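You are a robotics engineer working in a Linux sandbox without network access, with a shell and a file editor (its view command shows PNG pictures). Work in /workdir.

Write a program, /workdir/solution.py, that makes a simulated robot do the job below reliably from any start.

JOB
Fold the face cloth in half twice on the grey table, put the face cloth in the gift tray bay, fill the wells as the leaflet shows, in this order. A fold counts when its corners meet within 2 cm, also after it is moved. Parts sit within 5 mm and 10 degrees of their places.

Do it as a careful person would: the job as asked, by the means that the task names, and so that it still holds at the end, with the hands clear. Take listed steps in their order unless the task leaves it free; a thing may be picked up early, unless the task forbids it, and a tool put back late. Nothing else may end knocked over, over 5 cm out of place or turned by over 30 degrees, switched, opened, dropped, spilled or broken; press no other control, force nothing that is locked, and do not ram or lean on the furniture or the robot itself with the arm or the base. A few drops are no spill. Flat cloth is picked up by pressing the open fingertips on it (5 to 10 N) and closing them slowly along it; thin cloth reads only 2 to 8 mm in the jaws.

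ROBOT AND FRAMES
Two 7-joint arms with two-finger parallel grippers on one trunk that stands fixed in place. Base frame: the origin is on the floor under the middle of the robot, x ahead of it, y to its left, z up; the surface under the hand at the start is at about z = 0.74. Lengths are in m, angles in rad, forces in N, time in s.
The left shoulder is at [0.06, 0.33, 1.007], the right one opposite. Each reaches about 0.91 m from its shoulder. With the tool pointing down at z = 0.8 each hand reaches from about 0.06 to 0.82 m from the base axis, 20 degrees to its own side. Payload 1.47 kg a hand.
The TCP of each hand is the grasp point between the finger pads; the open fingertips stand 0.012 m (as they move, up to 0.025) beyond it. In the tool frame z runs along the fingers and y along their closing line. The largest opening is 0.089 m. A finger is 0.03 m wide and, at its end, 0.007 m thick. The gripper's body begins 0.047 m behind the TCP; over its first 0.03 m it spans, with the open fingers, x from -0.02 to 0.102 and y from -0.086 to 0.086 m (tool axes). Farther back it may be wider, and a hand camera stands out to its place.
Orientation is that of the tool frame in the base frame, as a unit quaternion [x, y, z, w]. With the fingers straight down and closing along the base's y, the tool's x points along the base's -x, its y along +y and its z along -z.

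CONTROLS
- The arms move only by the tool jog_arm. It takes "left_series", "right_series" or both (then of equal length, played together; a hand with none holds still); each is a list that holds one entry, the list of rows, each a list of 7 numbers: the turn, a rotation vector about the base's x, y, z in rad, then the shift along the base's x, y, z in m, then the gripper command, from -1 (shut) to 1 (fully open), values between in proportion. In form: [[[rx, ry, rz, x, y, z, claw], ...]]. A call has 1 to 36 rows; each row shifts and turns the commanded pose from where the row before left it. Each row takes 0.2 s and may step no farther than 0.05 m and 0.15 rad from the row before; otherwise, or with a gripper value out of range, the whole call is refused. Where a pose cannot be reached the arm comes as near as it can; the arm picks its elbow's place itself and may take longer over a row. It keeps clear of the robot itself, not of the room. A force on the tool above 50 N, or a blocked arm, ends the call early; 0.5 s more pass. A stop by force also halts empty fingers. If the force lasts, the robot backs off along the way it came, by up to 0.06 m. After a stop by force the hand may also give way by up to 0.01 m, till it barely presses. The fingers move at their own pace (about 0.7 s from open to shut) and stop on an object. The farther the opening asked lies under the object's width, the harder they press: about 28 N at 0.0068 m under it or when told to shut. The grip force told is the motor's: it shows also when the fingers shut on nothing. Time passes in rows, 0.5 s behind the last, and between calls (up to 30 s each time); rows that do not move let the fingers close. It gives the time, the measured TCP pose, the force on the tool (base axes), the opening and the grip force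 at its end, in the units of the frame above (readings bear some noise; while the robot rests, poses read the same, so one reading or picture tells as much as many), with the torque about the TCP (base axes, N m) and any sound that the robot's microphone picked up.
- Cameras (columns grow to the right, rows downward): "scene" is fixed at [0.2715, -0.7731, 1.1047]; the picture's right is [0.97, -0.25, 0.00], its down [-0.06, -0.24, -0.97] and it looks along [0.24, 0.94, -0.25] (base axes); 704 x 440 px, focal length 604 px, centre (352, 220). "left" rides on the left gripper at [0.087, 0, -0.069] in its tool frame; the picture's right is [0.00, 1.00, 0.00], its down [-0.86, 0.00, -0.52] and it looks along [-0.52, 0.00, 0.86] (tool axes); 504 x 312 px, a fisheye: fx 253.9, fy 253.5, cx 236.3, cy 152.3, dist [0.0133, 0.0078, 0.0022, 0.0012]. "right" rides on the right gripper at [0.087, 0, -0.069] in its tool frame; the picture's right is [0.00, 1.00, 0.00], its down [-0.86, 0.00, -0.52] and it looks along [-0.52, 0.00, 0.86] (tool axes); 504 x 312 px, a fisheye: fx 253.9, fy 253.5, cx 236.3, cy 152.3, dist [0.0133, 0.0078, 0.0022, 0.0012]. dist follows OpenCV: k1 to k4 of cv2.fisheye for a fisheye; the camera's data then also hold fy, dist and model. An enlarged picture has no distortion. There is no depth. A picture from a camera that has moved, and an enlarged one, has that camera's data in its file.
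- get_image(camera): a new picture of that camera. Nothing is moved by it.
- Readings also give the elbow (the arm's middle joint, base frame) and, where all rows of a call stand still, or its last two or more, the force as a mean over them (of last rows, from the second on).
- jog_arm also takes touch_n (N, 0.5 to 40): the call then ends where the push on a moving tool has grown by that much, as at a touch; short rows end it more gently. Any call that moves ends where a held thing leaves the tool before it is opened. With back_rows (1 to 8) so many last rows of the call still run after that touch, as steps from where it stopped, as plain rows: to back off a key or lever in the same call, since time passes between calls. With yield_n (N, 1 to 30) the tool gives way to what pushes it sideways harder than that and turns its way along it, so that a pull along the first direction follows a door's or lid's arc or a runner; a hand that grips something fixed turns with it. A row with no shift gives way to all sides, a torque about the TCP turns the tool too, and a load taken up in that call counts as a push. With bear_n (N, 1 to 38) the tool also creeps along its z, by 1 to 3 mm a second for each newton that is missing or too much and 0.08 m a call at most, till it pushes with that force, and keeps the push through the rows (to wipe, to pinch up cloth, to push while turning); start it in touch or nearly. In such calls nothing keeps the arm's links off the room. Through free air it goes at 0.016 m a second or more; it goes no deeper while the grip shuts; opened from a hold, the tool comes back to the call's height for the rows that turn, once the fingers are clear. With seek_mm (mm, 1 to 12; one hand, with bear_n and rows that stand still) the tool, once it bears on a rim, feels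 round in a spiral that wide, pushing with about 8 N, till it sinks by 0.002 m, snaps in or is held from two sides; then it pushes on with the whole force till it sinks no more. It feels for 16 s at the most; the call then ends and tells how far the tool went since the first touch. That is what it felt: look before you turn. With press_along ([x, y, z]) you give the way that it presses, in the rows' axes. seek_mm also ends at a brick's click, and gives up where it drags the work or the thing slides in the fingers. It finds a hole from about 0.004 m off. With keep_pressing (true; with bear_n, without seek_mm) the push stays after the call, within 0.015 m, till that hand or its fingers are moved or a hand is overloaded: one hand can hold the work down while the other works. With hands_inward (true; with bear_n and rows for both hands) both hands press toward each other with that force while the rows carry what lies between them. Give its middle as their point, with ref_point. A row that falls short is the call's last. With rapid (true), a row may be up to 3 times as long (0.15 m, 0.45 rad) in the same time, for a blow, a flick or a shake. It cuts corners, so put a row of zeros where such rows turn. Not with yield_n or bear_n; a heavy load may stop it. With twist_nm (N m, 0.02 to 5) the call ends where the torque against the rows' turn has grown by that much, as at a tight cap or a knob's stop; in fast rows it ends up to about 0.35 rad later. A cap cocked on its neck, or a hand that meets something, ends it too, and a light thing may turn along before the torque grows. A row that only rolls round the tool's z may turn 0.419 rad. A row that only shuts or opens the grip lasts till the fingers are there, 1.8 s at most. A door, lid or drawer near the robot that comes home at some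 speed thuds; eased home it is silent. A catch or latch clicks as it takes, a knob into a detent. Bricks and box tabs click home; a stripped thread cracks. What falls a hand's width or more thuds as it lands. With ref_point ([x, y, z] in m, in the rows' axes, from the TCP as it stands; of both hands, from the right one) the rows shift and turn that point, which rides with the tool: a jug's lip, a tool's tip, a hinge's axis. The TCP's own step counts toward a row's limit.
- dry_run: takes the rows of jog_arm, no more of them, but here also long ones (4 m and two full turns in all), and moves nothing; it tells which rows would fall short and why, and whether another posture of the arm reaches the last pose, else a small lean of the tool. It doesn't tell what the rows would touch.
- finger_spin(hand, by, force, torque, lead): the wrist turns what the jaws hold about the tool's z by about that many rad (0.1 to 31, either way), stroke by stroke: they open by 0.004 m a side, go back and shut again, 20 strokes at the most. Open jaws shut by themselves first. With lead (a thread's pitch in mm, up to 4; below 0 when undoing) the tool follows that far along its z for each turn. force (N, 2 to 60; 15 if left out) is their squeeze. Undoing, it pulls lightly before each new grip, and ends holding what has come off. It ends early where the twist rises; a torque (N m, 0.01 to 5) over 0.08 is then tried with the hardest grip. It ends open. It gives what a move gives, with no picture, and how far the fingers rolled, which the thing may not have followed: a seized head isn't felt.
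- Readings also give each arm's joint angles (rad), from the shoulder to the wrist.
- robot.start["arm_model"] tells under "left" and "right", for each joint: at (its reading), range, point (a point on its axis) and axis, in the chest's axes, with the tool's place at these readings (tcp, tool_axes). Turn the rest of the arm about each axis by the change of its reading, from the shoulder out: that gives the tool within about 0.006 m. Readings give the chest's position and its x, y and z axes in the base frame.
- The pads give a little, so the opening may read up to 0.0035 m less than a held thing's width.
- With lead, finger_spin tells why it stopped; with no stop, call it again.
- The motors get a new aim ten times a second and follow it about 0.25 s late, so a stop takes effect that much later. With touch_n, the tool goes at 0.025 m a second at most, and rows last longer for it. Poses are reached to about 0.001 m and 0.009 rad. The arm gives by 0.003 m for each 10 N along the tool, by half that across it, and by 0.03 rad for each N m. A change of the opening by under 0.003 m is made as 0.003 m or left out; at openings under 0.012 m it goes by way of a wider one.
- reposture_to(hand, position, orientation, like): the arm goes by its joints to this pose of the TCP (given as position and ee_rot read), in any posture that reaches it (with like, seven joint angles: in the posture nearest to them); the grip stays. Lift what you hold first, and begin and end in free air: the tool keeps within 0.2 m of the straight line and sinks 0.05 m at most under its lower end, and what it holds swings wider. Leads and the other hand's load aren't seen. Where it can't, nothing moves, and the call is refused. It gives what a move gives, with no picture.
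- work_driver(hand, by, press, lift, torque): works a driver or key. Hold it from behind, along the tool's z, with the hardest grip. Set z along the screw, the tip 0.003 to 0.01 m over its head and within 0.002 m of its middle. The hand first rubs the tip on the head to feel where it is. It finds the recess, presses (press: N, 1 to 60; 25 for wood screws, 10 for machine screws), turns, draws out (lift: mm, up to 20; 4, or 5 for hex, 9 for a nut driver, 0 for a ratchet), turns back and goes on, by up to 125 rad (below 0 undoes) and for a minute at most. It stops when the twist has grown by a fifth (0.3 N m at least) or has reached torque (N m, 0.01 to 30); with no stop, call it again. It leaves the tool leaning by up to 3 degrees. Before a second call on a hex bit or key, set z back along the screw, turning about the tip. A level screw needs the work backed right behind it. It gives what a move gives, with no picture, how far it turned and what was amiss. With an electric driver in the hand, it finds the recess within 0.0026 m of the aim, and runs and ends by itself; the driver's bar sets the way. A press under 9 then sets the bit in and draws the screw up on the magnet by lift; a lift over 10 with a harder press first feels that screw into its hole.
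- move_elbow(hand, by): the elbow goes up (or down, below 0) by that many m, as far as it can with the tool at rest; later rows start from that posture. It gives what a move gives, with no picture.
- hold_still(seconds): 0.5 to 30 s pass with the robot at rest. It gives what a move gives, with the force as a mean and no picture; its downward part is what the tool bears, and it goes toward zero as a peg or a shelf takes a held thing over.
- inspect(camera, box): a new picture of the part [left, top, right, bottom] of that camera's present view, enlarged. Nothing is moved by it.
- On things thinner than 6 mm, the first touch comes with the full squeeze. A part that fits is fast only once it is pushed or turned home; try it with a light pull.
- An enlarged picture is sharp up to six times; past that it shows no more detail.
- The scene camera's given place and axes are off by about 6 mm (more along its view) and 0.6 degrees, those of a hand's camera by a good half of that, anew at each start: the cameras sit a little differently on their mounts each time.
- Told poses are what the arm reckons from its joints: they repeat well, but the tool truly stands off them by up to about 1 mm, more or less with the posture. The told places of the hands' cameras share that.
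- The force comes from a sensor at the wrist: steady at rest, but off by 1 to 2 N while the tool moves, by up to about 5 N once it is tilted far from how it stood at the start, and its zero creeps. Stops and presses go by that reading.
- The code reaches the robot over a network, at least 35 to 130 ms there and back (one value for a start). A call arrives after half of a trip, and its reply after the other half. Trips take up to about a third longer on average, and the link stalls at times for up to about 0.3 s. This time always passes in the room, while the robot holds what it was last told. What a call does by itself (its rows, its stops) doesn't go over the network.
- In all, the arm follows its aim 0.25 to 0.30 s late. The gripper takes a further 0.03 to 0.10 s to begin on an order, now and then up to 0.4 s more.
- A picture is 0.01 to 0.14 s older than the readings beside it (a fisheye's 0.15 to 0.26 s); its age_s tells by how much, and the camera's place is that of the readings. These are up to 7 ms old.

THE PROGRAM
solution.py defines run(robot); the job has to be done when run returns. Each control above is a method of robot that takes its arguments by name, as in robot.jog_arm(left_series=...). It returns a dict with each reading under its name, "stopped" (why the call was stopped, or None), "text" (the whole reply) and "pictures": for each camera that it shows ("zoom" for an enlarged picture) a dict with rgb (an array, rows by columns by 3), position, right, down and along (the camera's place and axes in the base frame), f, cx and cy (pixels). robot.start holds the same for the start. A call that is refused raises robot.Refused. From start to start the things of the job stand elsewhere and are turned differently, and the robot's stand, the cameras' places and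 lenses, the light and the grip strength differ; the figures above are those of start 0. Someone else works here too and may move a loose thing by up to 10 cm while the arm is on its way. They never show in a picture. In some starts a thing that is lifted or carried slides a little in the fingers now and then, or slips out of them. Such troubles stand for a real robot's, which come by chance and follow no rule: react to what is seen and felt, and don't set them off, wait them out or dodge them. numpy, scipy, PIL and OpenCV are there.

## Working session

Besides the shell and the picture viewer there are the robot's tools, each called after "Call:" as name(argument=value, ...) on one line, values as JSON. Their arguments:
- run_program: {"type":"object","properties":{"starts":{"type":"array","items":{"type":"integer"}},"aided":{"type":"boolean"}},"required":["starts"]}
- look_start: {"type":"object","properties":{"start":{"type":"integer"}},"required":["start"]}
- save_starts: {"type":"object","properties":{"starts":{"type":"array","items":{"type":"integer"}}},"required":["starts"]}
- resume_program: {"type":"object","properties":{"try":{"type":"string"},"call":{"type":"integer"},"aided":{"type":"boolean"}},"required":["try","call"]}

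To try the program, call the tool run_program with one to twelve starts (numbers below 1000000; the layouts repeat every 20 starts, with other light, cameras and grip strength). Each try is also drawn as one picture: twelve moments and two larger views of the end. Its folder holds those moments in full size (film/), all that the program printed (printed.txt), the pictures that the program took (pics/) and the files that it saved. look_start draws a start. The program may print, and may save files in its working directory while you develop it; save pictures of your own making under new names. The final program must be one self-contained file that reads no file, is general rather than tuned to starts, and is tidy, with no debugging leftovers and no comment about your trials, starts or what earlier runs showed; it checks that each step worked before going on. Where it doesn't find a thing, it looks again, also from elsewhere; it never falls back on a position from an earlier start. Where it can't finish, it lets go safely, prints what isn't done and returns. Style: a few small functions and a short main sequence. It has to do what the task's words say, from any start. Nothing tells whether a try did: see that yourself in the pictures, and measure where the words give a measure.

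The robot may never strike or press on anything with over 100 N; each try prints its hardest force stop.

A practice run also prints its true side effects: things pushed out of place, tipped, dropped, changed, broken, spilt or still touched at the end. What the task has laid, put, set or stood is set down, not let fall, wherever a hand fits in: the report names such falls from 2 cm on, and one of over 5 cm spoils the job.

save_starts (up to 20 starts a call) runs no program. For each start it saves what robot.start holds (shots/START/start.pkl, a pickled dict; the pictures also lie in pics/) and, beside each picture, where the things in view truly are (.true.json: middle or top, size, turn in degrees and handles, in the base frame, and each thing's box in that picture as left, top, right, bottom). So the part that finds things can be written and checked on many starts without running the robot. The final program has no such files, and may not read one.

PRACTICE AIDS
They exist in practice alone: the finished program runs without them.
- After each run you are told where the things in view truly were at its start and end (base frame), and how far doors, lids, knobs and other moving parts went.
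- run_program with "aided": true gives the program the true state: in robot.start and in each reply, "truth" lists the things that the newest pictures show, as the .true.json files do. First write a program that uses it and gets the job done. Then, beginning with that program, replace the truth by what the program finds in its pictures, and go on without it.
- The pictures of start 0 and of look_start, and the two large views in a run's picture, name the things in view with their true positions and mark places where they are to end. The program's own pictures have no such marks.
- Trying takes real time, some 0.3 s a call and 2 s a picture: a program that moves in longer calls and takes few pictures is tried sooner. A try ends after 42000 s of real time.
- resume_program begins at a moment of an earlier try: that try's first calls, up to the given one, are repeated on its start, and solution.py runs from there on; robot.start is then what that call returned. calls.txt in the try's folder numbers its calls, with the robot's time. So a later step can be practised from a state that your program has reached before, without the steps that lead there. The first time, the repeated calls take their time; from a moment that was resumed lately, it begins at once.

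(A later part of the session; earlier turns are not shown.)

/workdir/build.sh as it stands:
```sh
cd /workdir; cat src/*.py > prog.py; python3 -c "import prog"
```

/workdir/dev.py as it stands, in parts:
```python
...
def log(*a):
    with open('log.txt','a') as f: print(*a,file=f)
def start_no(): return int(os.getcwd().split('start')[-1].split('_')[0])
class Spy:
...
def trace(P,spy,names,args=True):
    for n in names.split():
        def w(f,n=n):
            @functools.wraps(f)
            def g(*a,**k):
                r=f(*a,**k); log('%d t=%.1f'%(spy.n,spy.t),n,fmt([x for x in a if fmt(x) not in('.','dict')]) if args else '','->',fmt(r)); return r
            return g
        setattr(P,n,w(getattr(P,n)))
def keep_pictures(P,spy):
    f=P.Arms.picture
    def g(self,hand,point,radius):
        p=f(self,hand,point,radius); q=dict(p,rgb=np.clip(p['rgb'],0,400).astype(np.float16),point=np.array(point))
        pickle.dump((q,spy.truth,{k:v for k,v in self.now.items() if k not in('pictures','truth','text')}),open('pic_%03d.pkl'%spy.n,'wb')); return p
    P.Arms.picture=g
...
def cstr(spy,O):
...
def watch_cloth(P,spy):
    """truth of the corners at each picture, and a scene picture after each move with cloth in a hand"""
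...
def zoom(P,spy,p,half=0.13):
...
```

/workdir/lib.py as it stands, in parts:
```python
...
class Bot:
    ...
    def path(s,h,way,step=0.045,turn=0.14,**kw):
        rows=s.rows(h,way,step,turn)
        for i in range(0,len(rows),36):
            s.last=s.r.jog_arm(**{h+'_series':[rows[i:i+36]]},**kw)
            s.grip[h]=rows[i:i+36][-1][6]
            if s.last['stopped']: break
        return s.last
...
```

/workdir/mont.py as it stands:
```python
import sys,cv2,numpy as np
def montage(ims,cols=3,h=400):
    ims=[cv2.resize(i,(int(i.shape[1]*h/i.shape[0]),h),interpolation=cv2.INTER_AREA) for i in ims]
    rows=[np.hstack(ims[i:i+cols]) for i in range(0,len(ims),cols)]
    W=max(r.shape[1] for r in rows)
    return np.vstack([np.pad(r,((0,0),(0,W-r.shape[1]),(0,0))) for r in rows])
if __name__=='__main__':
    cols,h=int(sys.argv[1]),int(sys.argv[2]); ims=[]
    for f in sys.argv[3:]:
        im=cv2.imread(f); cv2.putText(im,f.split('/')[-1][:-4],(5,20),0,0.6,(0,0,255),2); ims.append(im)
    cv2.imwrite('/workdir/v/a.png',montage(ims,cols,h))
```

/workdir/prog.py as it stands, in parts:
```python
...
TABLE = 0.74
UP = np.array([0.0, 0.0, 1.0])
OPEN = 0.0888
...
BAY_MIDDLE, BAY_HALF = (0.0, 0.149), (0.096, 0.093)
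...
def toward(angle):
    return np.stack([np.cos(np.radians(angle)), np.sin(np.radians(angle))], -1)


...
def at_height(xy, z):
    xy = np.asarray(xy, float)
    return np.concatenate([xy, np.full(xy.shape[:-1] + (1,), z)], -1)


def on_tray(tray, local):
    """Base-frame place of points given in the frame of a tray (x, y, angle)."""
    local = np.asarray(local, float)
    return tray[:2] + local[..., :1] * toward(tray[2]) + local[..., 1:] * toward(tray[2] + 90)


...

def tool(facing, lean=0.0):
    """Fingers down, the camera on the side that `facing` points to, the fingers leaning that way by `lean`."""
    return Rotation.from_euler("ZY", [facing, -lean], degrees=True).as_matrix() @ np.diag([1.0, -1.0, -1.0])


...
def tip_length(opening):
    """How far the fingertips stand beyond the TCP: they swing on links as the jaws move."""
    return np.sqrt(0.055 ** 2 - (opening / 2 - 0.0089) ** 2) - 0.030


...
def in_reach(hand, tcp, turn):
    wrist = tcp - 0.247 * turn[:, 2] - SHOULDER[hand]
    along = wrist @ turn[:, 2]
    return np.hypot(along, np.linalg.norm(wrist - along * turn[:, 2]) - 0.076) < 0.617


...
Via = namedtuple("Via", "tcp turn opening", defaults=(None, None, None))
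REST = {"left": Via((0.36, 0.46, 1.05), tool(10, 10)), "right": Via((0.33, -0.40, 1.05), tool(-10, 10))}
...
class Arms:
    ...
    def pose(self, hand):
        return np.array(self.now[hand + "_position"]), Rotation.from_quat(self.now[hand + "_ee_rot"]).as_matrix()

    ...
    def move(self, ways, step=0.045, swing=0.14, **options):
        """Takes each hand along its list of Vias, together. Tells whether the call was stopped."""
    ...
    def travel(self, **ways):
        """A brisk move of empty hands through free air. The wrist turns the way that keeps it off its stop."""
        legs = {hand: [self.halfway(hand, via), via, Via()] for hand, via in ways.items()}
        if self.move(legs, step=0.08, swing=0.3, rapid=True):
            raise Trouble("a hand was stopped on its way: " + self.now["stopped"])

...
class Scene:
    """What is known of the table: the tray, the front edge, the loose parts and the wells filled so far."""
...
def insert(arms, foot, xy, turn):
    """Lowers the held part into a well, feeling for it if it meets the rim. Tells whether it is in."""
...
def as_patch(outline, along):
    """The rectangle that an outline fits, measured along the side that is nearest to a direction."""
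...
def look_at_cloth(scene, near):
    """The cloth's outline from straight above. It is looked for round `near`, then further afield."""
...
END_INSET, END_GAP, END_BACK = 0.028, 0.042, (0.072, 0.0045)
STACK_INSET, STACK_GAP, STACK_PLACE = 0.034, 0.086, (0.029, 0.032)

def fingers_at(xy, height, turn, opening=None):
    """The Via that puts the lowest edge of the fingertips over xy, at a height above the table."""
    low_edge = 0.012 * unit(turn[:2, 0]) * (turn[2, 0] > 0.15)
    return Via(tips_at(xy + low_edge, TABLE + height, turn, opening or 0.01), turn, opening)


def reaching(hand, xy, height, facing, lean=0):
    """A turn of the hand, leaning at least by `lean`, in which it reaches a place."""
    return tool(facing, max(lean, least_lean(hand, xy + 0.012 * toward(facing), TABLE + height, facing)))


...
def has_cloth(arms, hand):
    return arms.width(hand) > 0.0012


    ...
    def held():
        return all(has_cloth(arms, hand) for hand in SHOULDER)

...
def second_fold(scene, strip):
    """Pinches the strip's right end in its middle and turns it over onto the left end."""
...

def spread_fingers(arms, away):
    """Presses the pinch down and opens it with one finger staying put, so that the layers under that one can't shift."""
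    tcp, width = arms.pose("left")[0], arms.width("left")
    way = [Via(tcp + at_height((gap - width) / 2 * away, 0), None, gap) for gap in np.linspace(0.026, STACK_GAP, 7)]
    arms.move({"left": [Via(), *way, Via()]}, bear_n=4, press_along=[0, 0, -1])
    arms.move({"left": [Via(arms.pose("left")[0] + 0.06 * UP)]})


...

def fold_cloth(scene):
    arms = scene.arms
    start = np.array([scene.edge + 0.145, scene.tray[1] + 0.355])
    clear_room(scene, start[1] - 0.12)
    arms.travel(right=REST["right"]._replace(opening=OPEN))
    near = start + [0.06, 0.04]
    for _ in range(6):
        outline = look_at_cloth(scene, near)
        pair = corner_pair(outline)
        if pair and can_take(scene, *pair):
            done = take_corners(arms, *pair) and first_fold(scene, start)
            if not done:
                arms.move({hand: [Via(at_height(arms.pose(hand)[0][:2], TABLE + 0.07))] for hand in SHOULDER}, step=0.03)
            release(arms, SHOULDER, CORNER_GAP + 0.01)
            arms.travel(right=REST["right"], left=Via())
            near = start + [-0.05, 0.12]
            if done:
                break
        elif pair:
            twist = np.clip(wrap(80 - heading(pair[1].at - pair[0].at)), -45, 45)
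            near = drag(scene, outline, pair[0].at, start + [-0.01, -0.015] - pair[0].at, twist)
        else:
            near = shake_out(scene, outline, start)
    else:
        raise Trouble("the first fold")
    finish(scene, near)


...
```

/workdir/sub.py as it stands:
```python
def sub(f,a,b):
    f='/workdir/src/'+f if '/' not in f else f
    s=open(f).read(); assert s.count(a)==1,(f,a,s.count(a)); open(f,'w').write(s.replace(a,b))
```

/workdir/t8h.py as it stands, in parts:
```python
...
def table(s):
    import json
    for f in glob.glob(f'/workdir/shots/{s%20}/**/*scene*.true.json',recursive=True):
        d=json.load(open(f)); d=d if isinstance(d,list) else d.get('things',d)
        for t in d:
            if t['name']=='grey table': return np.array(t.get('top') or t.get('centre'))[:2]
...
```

View /workdir/runs/019_start49/film.png

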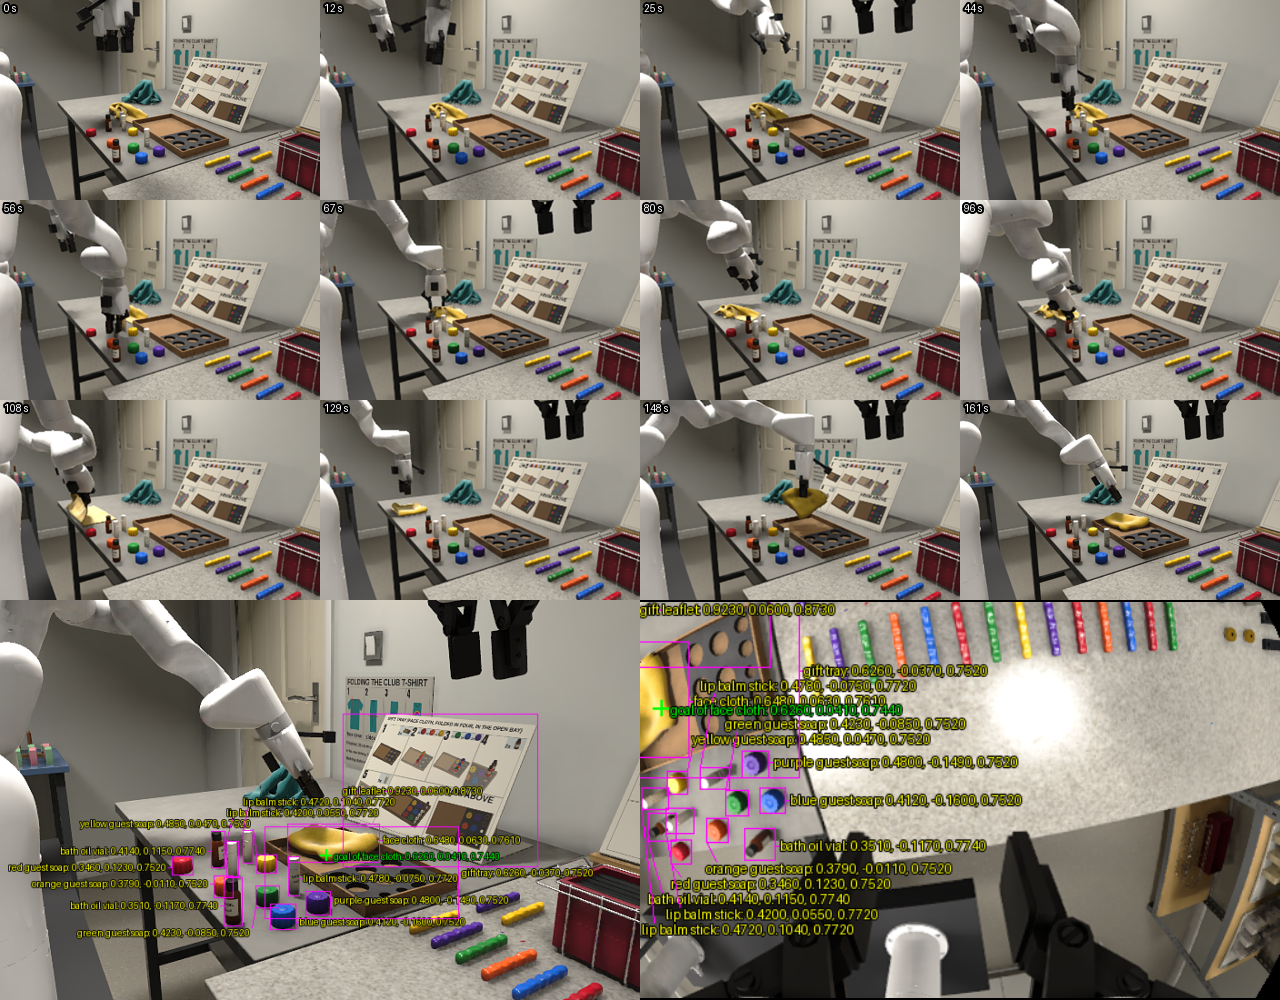

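```bash
cd /workdir
python3 - <<'E'
from sub import sub
sub('a_head.py','''def tool(facing, lean=0.0):
    """Fingers down, the camera on the side that `facing` points to, the fingers leaning that way by `lean`."""
    return Rotation.from_euler("ZY", [facing, -lean], degrees=True).as_matrix() @ np.diag([1.0, -1.0, -1.0])''','''def tool(facing, lean=0.0, roll=0.0):
    """Fingers down, the camera toward `facing`; the fingers swung that way by `lean`, and to its right by `roll`."""
    return Rotation.from_euler("ZYX", [facing, -lean, -roll], degrees=True).as_matrix() @ np.diag([1.0, -1.0, -1.0])''')
E
sh build.sh
cat > solution.py <<'E'
import sys; sys.path.insert(0,'/workdir')
import prog as P, dev
from dev import *
from prog import *
def lower_tip(xy,h,turn,opening,asked=None):
    up=turn[:,1]*np.sign(turn[2,1])
    return Via(at_height(xy,TABLE+h)+up*opening/2-turn[:,2]*tip_length(opening),turn,opening if asked is None else asked)
def run(robot):
    spy=Spy(robot); s=start_no(); arms=P.Arms(spy)
    O=np.array([t for t in spy.start['truth'] if t['name']=='grey table'][0]['top'][:2]); e=O[0]-.37
    log(O, [ (j['range']) for j in robot.start['arm_model']['left']['joints']] if 'joints' in robot.start['arm_model']['left'] else robot.start['arm_model']['left'])
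    def go(name,vias,**k):
        t=spy.t; st=arms.move({'left':vias+[Via()]},**k); v=[x for x in vias if x.tcp is not None][-1]; tcp,tu=arms.pose('left')
        log(name,'%.1fs'%(spy.t-t),st,'miss',np.round((tcp-v.tcp)*1000),np.round(np.degrees(Rotation.from_matrix(tu@v.turn.T).magnitude())),arms.now['left_joint angles'],arms.now['left_elbow'])
    arms.travel(right=REST['right'],left=REST['left'])
    y=0.54; m=np.array([e+.09,O[1]+.19])
    arms.travel(left=fingers_at(m,.12,tool(0),.07))
    go('spin',[fingers_at(np.array([e+.04,y]),.12,tool(90),.07)])
    go('pre',[lower_tip([e-.04,y],.06,tool(90,0,45),.07),lower_tip([e-.05,y],-.02,tool(90,0,60),.07)])
    go('in',[lower_tip([e-.012,y],-.02,tool(90,0,60),.07)])
    r=spy.get_image(camera='scene'); r=spy.get_image(camera='left')
    go('up',[lower_tip([e,y],.04,tool(90,0,55),.01),lower_tip([e+.06,y],.17,tool(90,0,10),.01)])
    bay=O+[-.083,-.22]
    go('over',[lower_tip(O+[-.17,.1],.19,tool(40,0,10),.01),lower_tip(bay+[0,-.05],.17,tool(0,8,10),.01)])
    go('down',[lower_tip(bay+[0,.04],.06,tool(0,0,45),.01)])
    r=spy.get_image(camera='scene')
E
```

```text
(no output)
```

Call:
run_program(starts=[4,1,16], aided=true)

```text
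start 4: the program ran to its end; ended at 20 s after 11 calls; force stops 0; side effects: none; picture: runs/020_start4/film.png
truly, at the start (base frame, m): face cloth middle [0.51, 0.184, 0.76], its own corners [[0.526, 0.257, 0.743], [0.454, 0.194, 0.743], [0.486, 0.043, 0.743], [0.612, 0.244, 0.744]], 36% lying open; grey table top [0.659, 0.161, 0.74], turned -90.0 degrees; gift tray bay top [0.576, -0.059, 0.744], turned -90.0 degrees; yellow guest soap middle [0.304, 0.12, 0.752], turned 173.0 degrees; orange guest soap middle [0.34, -0.091, 0.752], turned 80.0 degrees; red guest soap middle [0.394, -0.003, 0.752], turned 126.0 degrees; purple guest soap middle [0.425, -0.269, 0.752], turned 109.0 degrees; blue guest soap middle [0.35, -0.251, 0.752], turned -59.0 degrees; green guest soap middle [0.406, -0.13, 0.752], turned -99.0 degrees; bath oil vial middle [0.4, -0.071, 0.774], turned -99.0 degrees; bath oil vial middle [0.326, -0.311, 0.774], turned 28.0 degrees; lip balm stick middle [0.397, -0.183, 0.772], turned 25.0 degrees; lip balm stick middle [0.355, -0.148, 0.772], turned -122.0 degrees; lip balm stick middle [0.45, -0.201, 0.772], turned -94.0 degrees; gift tray middle [0.576, -0.137, 0.752], turned -90.0 degrees; yellow soap strip middle [0.549, -0.386, 0.747], turned -1.0 degrees
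truly, at the end (base frame, m): face cloth middle [0.51, 0.184, 0.76], its own corners [[0.526, 0.257, 0.743], [0.454, 0.194, 0.743], [0.486, 0.043, 0.743], [0.612, 0.244, 0.744]], 36% lying open; gift tray bay top [0.576, -0.059, 0.744], turned -90.0 degrees; yellow guest soap middle [0.304, 0.12, 0.752], turned 173.0 degrees; orange guest soap middle [0.34, -0.091, 0.752], turned 80.0 degrees; red guest soap middle [0.394, -0.003, 0.752], turned 126.0 degrees; purple guest soap middle [0.425, -0.269, 0.752], turned 109.0 degrees; blue guest soap middle [0.35, -0.251, 0.752], turned -59.0 degrees; green guest soap middle [0.406, -0.13, 0.752], turned -99.0 degrees; bath oil vial middle [0.4, -0.071, 0.774], turned -99.0 degrees; bath oil vial middle [0.326, -0.311, 0.774], turned 28.0 degrees; lip balm stick middle [0.397, -0.183, 0.772], turned 25.0 degrees; lip balm stick middle [0.355, -0.148, 0.772], turned -122.0 degrees; lip balm stick middle [0.45, -0.201, 0.772], turned -94.0 degrees; gift tray middle [0.576, -0.137, 0.752], turned -90.0 degrees; gift leaflet middle [0.798, -0.098, 0.873], turned -89.0 degrees; yellow soap strip middle [0.549, -0.386, 0.747], turned -1.0 degrees

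start 1: the program ran to its end; ended at 21 s after 11 calls; force stops 0; side effects: none; picture: runs/020_start1/film.png
truly, at the start (base frame, m): face cloth middle [0.66, 0.234, 0.76], its own corners [[0.676, 0.307, 0.743], [0.604, 0.244, 0.743], [0.636, 0.093, 0.743], [0.762, 0.294, 0.744]], 36% lying open; grey table top [0.809, 0.211, 0.74], turned -90.0 degrees; gift tray bay top [0.726, -0.009, 0.744], turned -90.0 degrees; yellow guest soap middle [0.579, 0.034, 0.752], turned 156.0 degrees; orange guest soap middle [0.525, -0.276, 0.752], turned 79.0 degrees; red guest soap middle [0.568, 0.101, 0.752], turned -31.0 degrees; purple guest soap middle [0.497, 0.105, 0.752], turned -23.0 degrees; blue guest soap middle [0.516, -0.14, 0.752], turned 87.0 degrees; green guest soap middle [0.54, -0.044, 0.752], turned -143.0 degrees; bath oil vial middle [0.569, -0.222, 0.774], turned 165.0 degrees; bath oil vial middle [0.47, -0.245, 0.774], turned 148.0 degrees; lip balm stick middle [0.568, -0.128, 0.772], turned 81.0 degrees; lip balm stick middle [0.463, -0.183, 0.772], turned -126.0 degrees; lip balm stick middle [0.463, -0.071, 0.772], turned 82.0 degrees; yellow soap strip middle [0.699, -0.336, 0.747], turned -1.0 degrees; purple soap strip middle [0.699, -0.379, 0.747], turned 0.0 degrees
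truly, at the end (base frame, m): face cloth middle [0.66, 0.234, 0.76], its own corners [[0.676, 0.307, 0.743], [0.604, 0.244, 0.743], [0.636, 0.093, 0.743], [0.762, 0.294, 0.744]], 36% lying open; grey table top [0.809, 0.211, 0.74], turned -90.0 degrees; gift tray bay top [0.726, -0.009, 0.744], turned -90.0 degrees; yellow guest soap middle [0.579, 0.034, 0.752], turned 156.0 degrees; orange guest soap middle [0.525, -0.276, 0.752], turned 79.0 degrees; red guest soap middle [0.568, 0.101, 0.752], turned -31.0 degrees; purple guest soap middle [0.497, 0.105, 0.752], turned -23.0 degrees; blue guest soap middle [0.516, -0.14, 0.752], turned 87.0 degrees; green guest soap middle [0.54, -0.044, 0.752], turned -143.0 degrees; bath oil vial middle [0.569, -0.222, 0.774], turned 165.0 degrees; bath oil vial middle [0.47, -0.245, 0.774], turned 148.0 degrees; lip balm stick middle [0.568, -0.128, 0.772], turned 81.0 degrees; lip balm stick middle [0.463, -0.183, 0.772], turned -126.0 degrees; lip balm stick middle [0.463, -0.071, 0.772], turned 82.0 degrees; gift tray middle [0.726, -0.087, 0.752], turned -90.0 degrees; gift leaflet middle [0.965, 0.047, 0.873], turned -85.0 degrees

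start 16: the program ran to its end; ended at 20 s after 11 calls; force stops 0; side effects: none; picture: runs/020_start16/film.png
truly, at the start (base frame, m): face cloth middle [0.51, 0.334, 0.76], its own corners [[0.526, 0.407, 0.743], [0.454, 0.344, 0.743], [0.486, 0.193, 0.743], [0.612, 0.394, 0.744]], 36% lying open; grey table top [0.659, 0.311, 0.74], turned -90.0 degrees; gift tray bay top [0.576, 0.091, 0.744], turned -90.0 degrees; yellow guest soap middle [0.423, 0.162, 0.752], turned -26.0 degrees; orange guest soap middle [0.419, 0.073, 0.752], turned 154.0 degrees; red guest soap middle [0.346, 0.123, 0.752], turned 100.0 degrees; purple guest soap middle [0.43, -0.136, 0.752], turned 94.0 degrees; blue guest soap middle [0.327, -0.055, 0.752], turned -40.0 degrees; green guest soap middle [0.329, -0.128, 0.752], turned -83.0 degrees; bath oil vial middle [0.3, 0.176, 0.774], turned -123.0 degrees; bath oil vial middle [0.441, -0.059, 0.774], turned -50.0 degrees; lip balm stick middle [0.385, -0.019, 0.772], turned 168.0 degrees; lip balm stick middle [0.363, 0.037, 0.772], turned -24.0 degrees; lip balm stick middle [0.313, 0.002, 0.772], turned -119.0 degrees; yellow soap strip middle [0.549, -0.236, 0.747], turned -1.0 degrees; purple soap strip middle [0.549, -0.28, 0.747], turned 0.0 degrees
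truly, at the end (base frame, m): face cloth middle [0.51, 0.334, 0.76], its own corners [[0.526, 0.407, 0.743], [0.454, 0.344, 0.743], [0.486, 0.193, 0.743], [0.612, 0.394, 0.744]], 36% lying open; gift tray bay top [0.576, 0.091, 0.744], turned -90.0 degrees; yellow guest soap middle [0.423, 0.162, 0.752], turned -26.0 degrees; orange guest soap middle [0.419, 0.073, 0.752], turned 154.0 degrees; red guest soap middle [0.346, 0.123, 0.752], turned 100.0 degrees; purple guest soap middle [0.43, -0.136, 0.752], turned 94.0 degrees; blue guest soap middle [0.327, -0.055, 0.752], turned -40.0 degrees; green guest soap middle [0.329, -0.128, 0.752], turned -83.0 degrees; bath oil vial middle [0.3, 0.176, 0.774], turned -123.0 degrees; bath oil vial middle [0.441, -0.059, 0.774], turned -50.0 degrees; lip balm stick middle [0.385, -0.019, 0.772], turned 168.0 degrees; lip balm stick middle [0.363, 0.037, 0.772], turned -24.0 degrees; lip balm stick middle [0.313, 0.002, 0.772], turned -119.0 degrees; gift tray middle [0.576, 0.013, 0.752], turned -90.0 degrees; gift leaflet middle [0.869, 0.152, 0.873], turned -98.0 degrees; blue soap strip middle [0.549, -0.41, 0.747], turned 0.0 degrees
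```

```bash
cd /workdir && for s in 4 1 16; do cat runs/020_start$s/log.txt | cut -c1-250; done; python3 mont.py 3 300 $(ls runs/020_start4/pics/*.png | tail -3) $(ls runs/020_start1/pics/*.png | tail -3)
```

```text
[0.659 0.161] {'at': [0.4749, -0.0644, 0.05585, 2.03785, 0.00367, 1.16832, -2.61223], 'range': [[-3.05433, 3.05433], [-2.02458, 2.05949], [-3.05433, 3.05433], [-0.05236, 3.15905], [-3.05433, 3.05433], [-1.65806, 3.10669], [-3.05433, 3.05433]], 'point
spin 3.2s False miss [-1.  0.  0.] 0.0 [-0.777, -0.309, 0.113, 2.628, 0.044, 0.82, 0.867] [0.0362, 0.2981, 1.302]
pre 2.4s False miss [ 1. -1.  0.] 0.0 [0.031, -0.951, -1.929, 3.005, 0.621, 0.176, -0.955] [-0.188, 0.3871, 1.1621]
in 1.0s False miss [-1.  0. -0.] 0.0 [0.182, -1.129, -1.927, 2.995, 0.661, -0.045, -0.934] [-0.1991, 0.428, 1.116]
up 2.3s False miss [-0. -0. -0.] 0.0 [-0.723, -0.45, 0.038, 2.606, 0.169, 0.855, 0.784] [0.0009, 0.276, 1.294]
over 4.0s False miss [-1.  0.  0.] 0.0 [0.283, 0.648, 0.579, 1.393, -0.358, 0.991, 0.878] [0.255, 0.243, 1.2139]
down 1.7s False miss [0. 0. 0.] 0.0 [-0.499, 0.932, 1.031, 1.946, 0.016, 0.386, 0.19] [0.302, 0.411, 1.1601]
[0.809 0.211] {'at': [0.89326, -0.14137, -0.38519, 2.09911, -0.05742, 1.17408, -2.60805], 'range': [[-3.05433, 3.05433], [-2.02458, 2.05949], [-3.05433, 3.05433], [-0.05236, 3.15905], [-3.05433, 3.05433], [-1.65806, 3.10669], [-3.05433, 3.05433]], 'p
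spin 3.2s False miss [-0. -0.  1.] 0.0 [-0.056, 0.115, -0.415, 2.183, 0.059, 0.853, 1.068] [0.1399, 0.3561, 1.2928]
pre 2.4s False miss [0. 1. 0.] 0.0 [0.03, 0.405, -0.876, 2.766, 2.22, 1.208, -1.262] [0.207, 0.366, 1.2631]
in 1.0s False miss [ 1. -0.  0.] 0.0 [0.065, 0.435, -0.805, 2.691, 2.307, 1.161, -1.216] [0.2179, 0.3581, 1.2579]
up 2.5s False miss [-1. -0. -1.] 0.0 [0.052, -0.014, -0.524, 2.199, 0.096, 0.803, 1.037] [0.1029, 0.354, 1.301]
   !! 9 left hand out of reach, approached as far as the arm can: row 16 (row 16: the arm is stretched; short by 0.02 m and 0.035 rad)
over 4.2s False miss [-6. 20.  1.] 2.0 [0.487, 1.136, -0.005, 0.429, 0.096, 1.375, 0.506] [0.3151, 0.1958, 1.0828]
down 2.1s False miss [0. 0. 1.] 0.0 [-0.023, 1.023, 0.401, 1.161, 0.559, 0.923, -0.161] [0.336, 0.3162, 1.119]
[0.659 0.311] {'at': [1.56207, -0.51749, -1.15663, 2.12232, -0.49253, 1.2795, -2.52951], 'range': [[-3.05433, 3.05433], [-2.02458, 2.05949], [-3.05433, 3.05433], [-0.05236, 3.15905], [-3.05433, 3.05433], [-1.65806, 3.10669], [-3.05433, 3.05433]], 'po
spin 3.2s False miss [-0.  1.  0.] 0.0 [-0.037, -0.372, -0.632, 2.616, -0.284, 0.85, 1.121] [-0.0081, 0.3589, 1.2951]
pre 2.4s False miss [ 0. -0. -0.] 0.0 [-0.065, -1.093, -2.222, 3.018, -0.457, 0.157, -0.229] [-0.2169, 0.354, 1.1139]
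in 0.9s False miss [ 0. -1.  0.] 0.0 [0.176, -1.131, -2.243, 3.018, -0.421, -0.058, -0.166] [-0.2071, 0.419, 1.1022]
up 2.4s False miss [ 0. -0.  0.] 0.0 [-0.054, -0.543, -0.6, 2.601, -0.257, 0.869, 1.119] [-0.0559, 0.3528, 1.28]
over 4.1s False miss [-1.  1.  0.] 0.0 [0.785, 0.293, -0.33, 1.838, 0.25, 0.84, 0.314] [0.1651, 0.2481, 1.2732]
down 2.0s False miss [0. 1. 1.] 0.0 [0.239, 0.48, -0.164, 1.97, 1.121, 0.998, -0.703] [0.238, 0.2949, 1.243]
```

View /workdir/v/a.png

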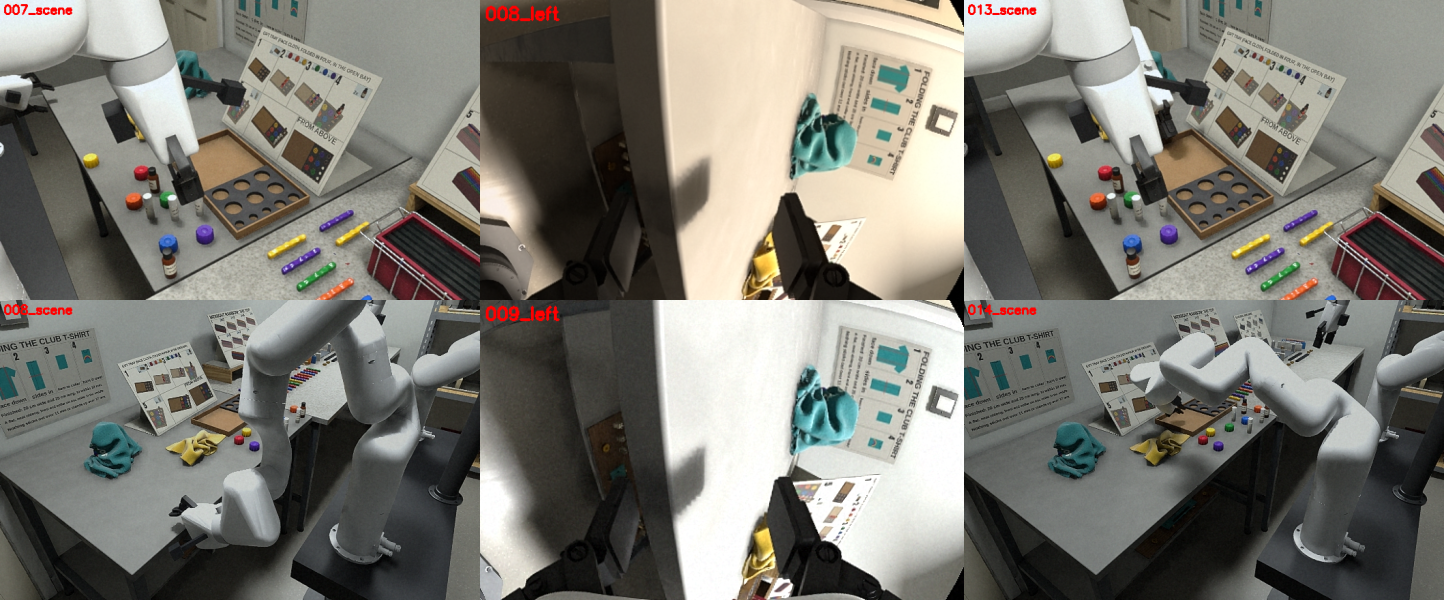

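```bash
cd /workdir && python3 - <<'E'
import re
s=open('src/f_cloth.py').read()
a=s.index('def spread_fingers'); b=s.index('def fold_cloth')
open('old_carry.txt','w').write(s[a:b])
new='''def slide(arms, square, goal, twist):
    """Slides the folded cloth under the open fingertips, so that its middle comes to `goal`, turning it by `twist`."""
    facing = square.along - 180
    turn, there = reaching("left", square.middle, 0, facing), reaching("left", goal, 0, facing + twist)
    arms.travel(left=fingers_at(square.middle, 0.12, turn, OPEN))
    arms.move({"left": [fingers_at(square.middle, 0.035, turn, OPEN), Via()]})
    arms.move({"left": [fingers_at(square.middle, -0.005, turn, OPEN)]}, touch_n=3)
    height = arms.pose("left")[0][2] - fingers_at(square.middle, 0, turn, OPEN).tcp[2]
    arms.move({"left": [fingers_at(goal, height, there, OPEN), Via()]}, step=0.025, swing=0.12, bear_n=SLIDE_N, press_along=[0, 0, -1])
    arms.move({"left": [Via(arms.pose("left")[0] + 0.07 * UP)]})


def lower_finger_at(xy, height, turn, opening, ask=None):
    """The Via that puts the tip of a rolled hand's lower finger over xy, at a height above the table."""
    tcp = at_height(xy, TABLE + height) - turn[:, 1] * np.sign(-turn[2, 1]) * opening / 2 - turn[:, 2] * tip_length(opening)
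    return Via(tcp, turn, opening if ask is None else ask)


def take_edge(scene, square):
    """Clamps all layers where the cloth's open side juts out over the table's edge. Tells whether they are held."""
    arms, turn = scene.arms, tool(90, 0, TAKE_ROLL)
    side = square.middle + toward(square.along) * square.length / 2
    xy = np.array([scene.edge - 0.009, side[1]])
    arms.travel(left=fingers_at(xy - [0.02, 0], 0.14, tool(90), 0.075))
    stations = ((0.05, 0.04), (0.05, -0.028), (0, -0.028), (0, -0.006))
    arms.move({"left": [lower_finger_at(xy - [back, 0], height, turn, 0.075) for back, height in stations]}, step=0.03)
    arms.move({"left": [lower_finger_at(xy, -0.003, turn, gap) for gap in (0.06, 0.045, 0.03, 0.015)] +
                       [lower_finger_at(xy, -0.002, turn, 0.01, 0.0), Via(), Via()]})
    return has_cloth(arms, "left")


def into_bay(scene):
    """Lifts the clamped cloth off the table and lays it in the bay, its fold first."""
    arms, facing = scene.arms, scene.tray[2]
    here = arms.pose("left")[0][:2]

    def over_bay(along, height, roll):
        xy = on_tray(scene.tray, np.add(BAY_MIDDLE, (0, along)))
        ways = (lower_finger_at(xy, height, tool(facing, lean, roll), 0.01, 0.0) for lean in range(40))
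        return next(via for via in ways if in_reach("left", via.tcp, via.turn))

    rise = [lower_finger_at(here + [ahead, 0], height, tool(90, 0, roll), 0.01, 0.0)
            for ahead, height, roll in ((0.025, 0.04, 50), (0.055, 0.095, 35), (0.1, 0.15, 20))]
    arms.move({"left": rise}, step=0.03)
    arms.move({"left": [over_bay(0.22, 0.15, 20), over_bay(-0.055, 0.145, 25), Via()]}, step=0.03)
    arms.move({"left": [over_bay(*station) for station in LAY] + [Via()]}, step=0.025)
    tcp, turn = arms.pose("left")
    up = turn[:, 1] * np.sign(turn[2, 1])
    free = tcp + 0.013 * up
    arms.move({"left": [Via(free, None, 0.036), Via(), Via(free - 0.05 * turn[:, 2]), Via(free - 0.06 * turn[:, 2] + 0.06 * UP)]}, step=0.02)


'''
s=s[:a]+new+s[b:]
s=s.replace('STACK_INSET, STACK_GAP, STACK_PLACE = 0.034, 0.086, (0.029, 0.032)','OVERHANG, TAKE_ROLL, SLIDE_N = 0.036, 60, 3')
open('src/f_cloth.py','w').write(s)
E
sh build.sh
cat > solution.py <<'E'
import sys; sys.path.insert(0,'/workdir')
import prog as P, dev
from dev import *
from prog import *
def lay(r,end=.045,z=.027): return [(-.05,.115,28),(-.025,.095,28+(r-28)*.4),(end-.03,.065,28+(r-28)*.8),(end-.005,.04,r),(end,z,r)]
#   overhang, take roll, slide N, lay
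A=(.036,60,3,lay(45)); B=(.044,60,3,lay(55,.036,.03)); C=(.036,50,5,lay(35,.045,.022)); D=(.044,60,2,lay(45,.04))
V={3:A,5:B,1:C,8:D,11:A,19:B,7:C,10:D,12:A,16:B,6:C,9:D}
def run(robot):
    spy=Spy(robot); s=start_no(); keep_pictures(P,spy); watch_cloth(P,spy)
    trace(P,spy,'first_fold shake_out as_patch take_edge',args=False)
    v=V[s%20]; log('variant '+'ABCD'[[A,B,C,D].index(v)]); P.OVERHANG,P.TAKE_ROLL,P.SLIDE_N,P.LAY=v
    P.REST['right']=Via((0.47,-0.45,1.12),tool(-10,10))
    def finish(scene,near):
        arms=scene.arms
        def look(near,along=90):
            o=look_at_cloth(scene,near); p=P.as_patch(o,along); log('   pic',spy.n,cstr(spy,spy.O)); return p
        log('edge err %.1f'%((scene.edge-spy.O[0]+.37)*1000))
        strip=look(near)
        second_fold(scene,strip)
        square=look(strip.middle)
        goal=np.array([scene.edge+square.length/2-P.OVERHANG,min(.58,scene.tray[1]+.745)])
        slide(arms,square,goal,180-square.along)
        square=look(goal,180); log('slid off',np.round((square.middle-goal)*1000)); spy.on=True
        P.take_edge(scene,square); spy.get_image(camera='left')
        into_bay(scene); spy.on=False
        p=look(on_tray(scene.tray,BAY_MIDDLE)); log('bay off',np.round((p.middle-on_tray(scene.tray,BAY_MIDDLE))*1000)); zoom(P,spy,at_height(p.middle,.76))
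    P.finish=finish
    arms=P.Arms(spy); scene=P.Scene(arms)
    P.fold_cloth(scene)
E
python3 -c "
import prog as P, numpy as np
t=P.tool(90,0,60); print(t.round(2)); print(P.lower_finger_at([0,0],0,t,.075).tcp-[0,0,.74]); t=P.tool(0,0,45); print(t.round(2),P.lower_finger_at([0,0],0,t,.01).tcp-[0,0,.74])"
```

```text
[[ 0.    0.5   0.87]
 [ 1.   -0.   -0.  ]
 [ 0.    0.87 -0.5 ]]
[ 4.04562969e-03 -1.96604476e-19  4.09655248e-02]
[[ 1.    0.    0.  ]
 [ 0.   -0.71 -0.71]
 [ 0.    0.71 -0.71]] [0.         0.01404424 0.02111531]
```

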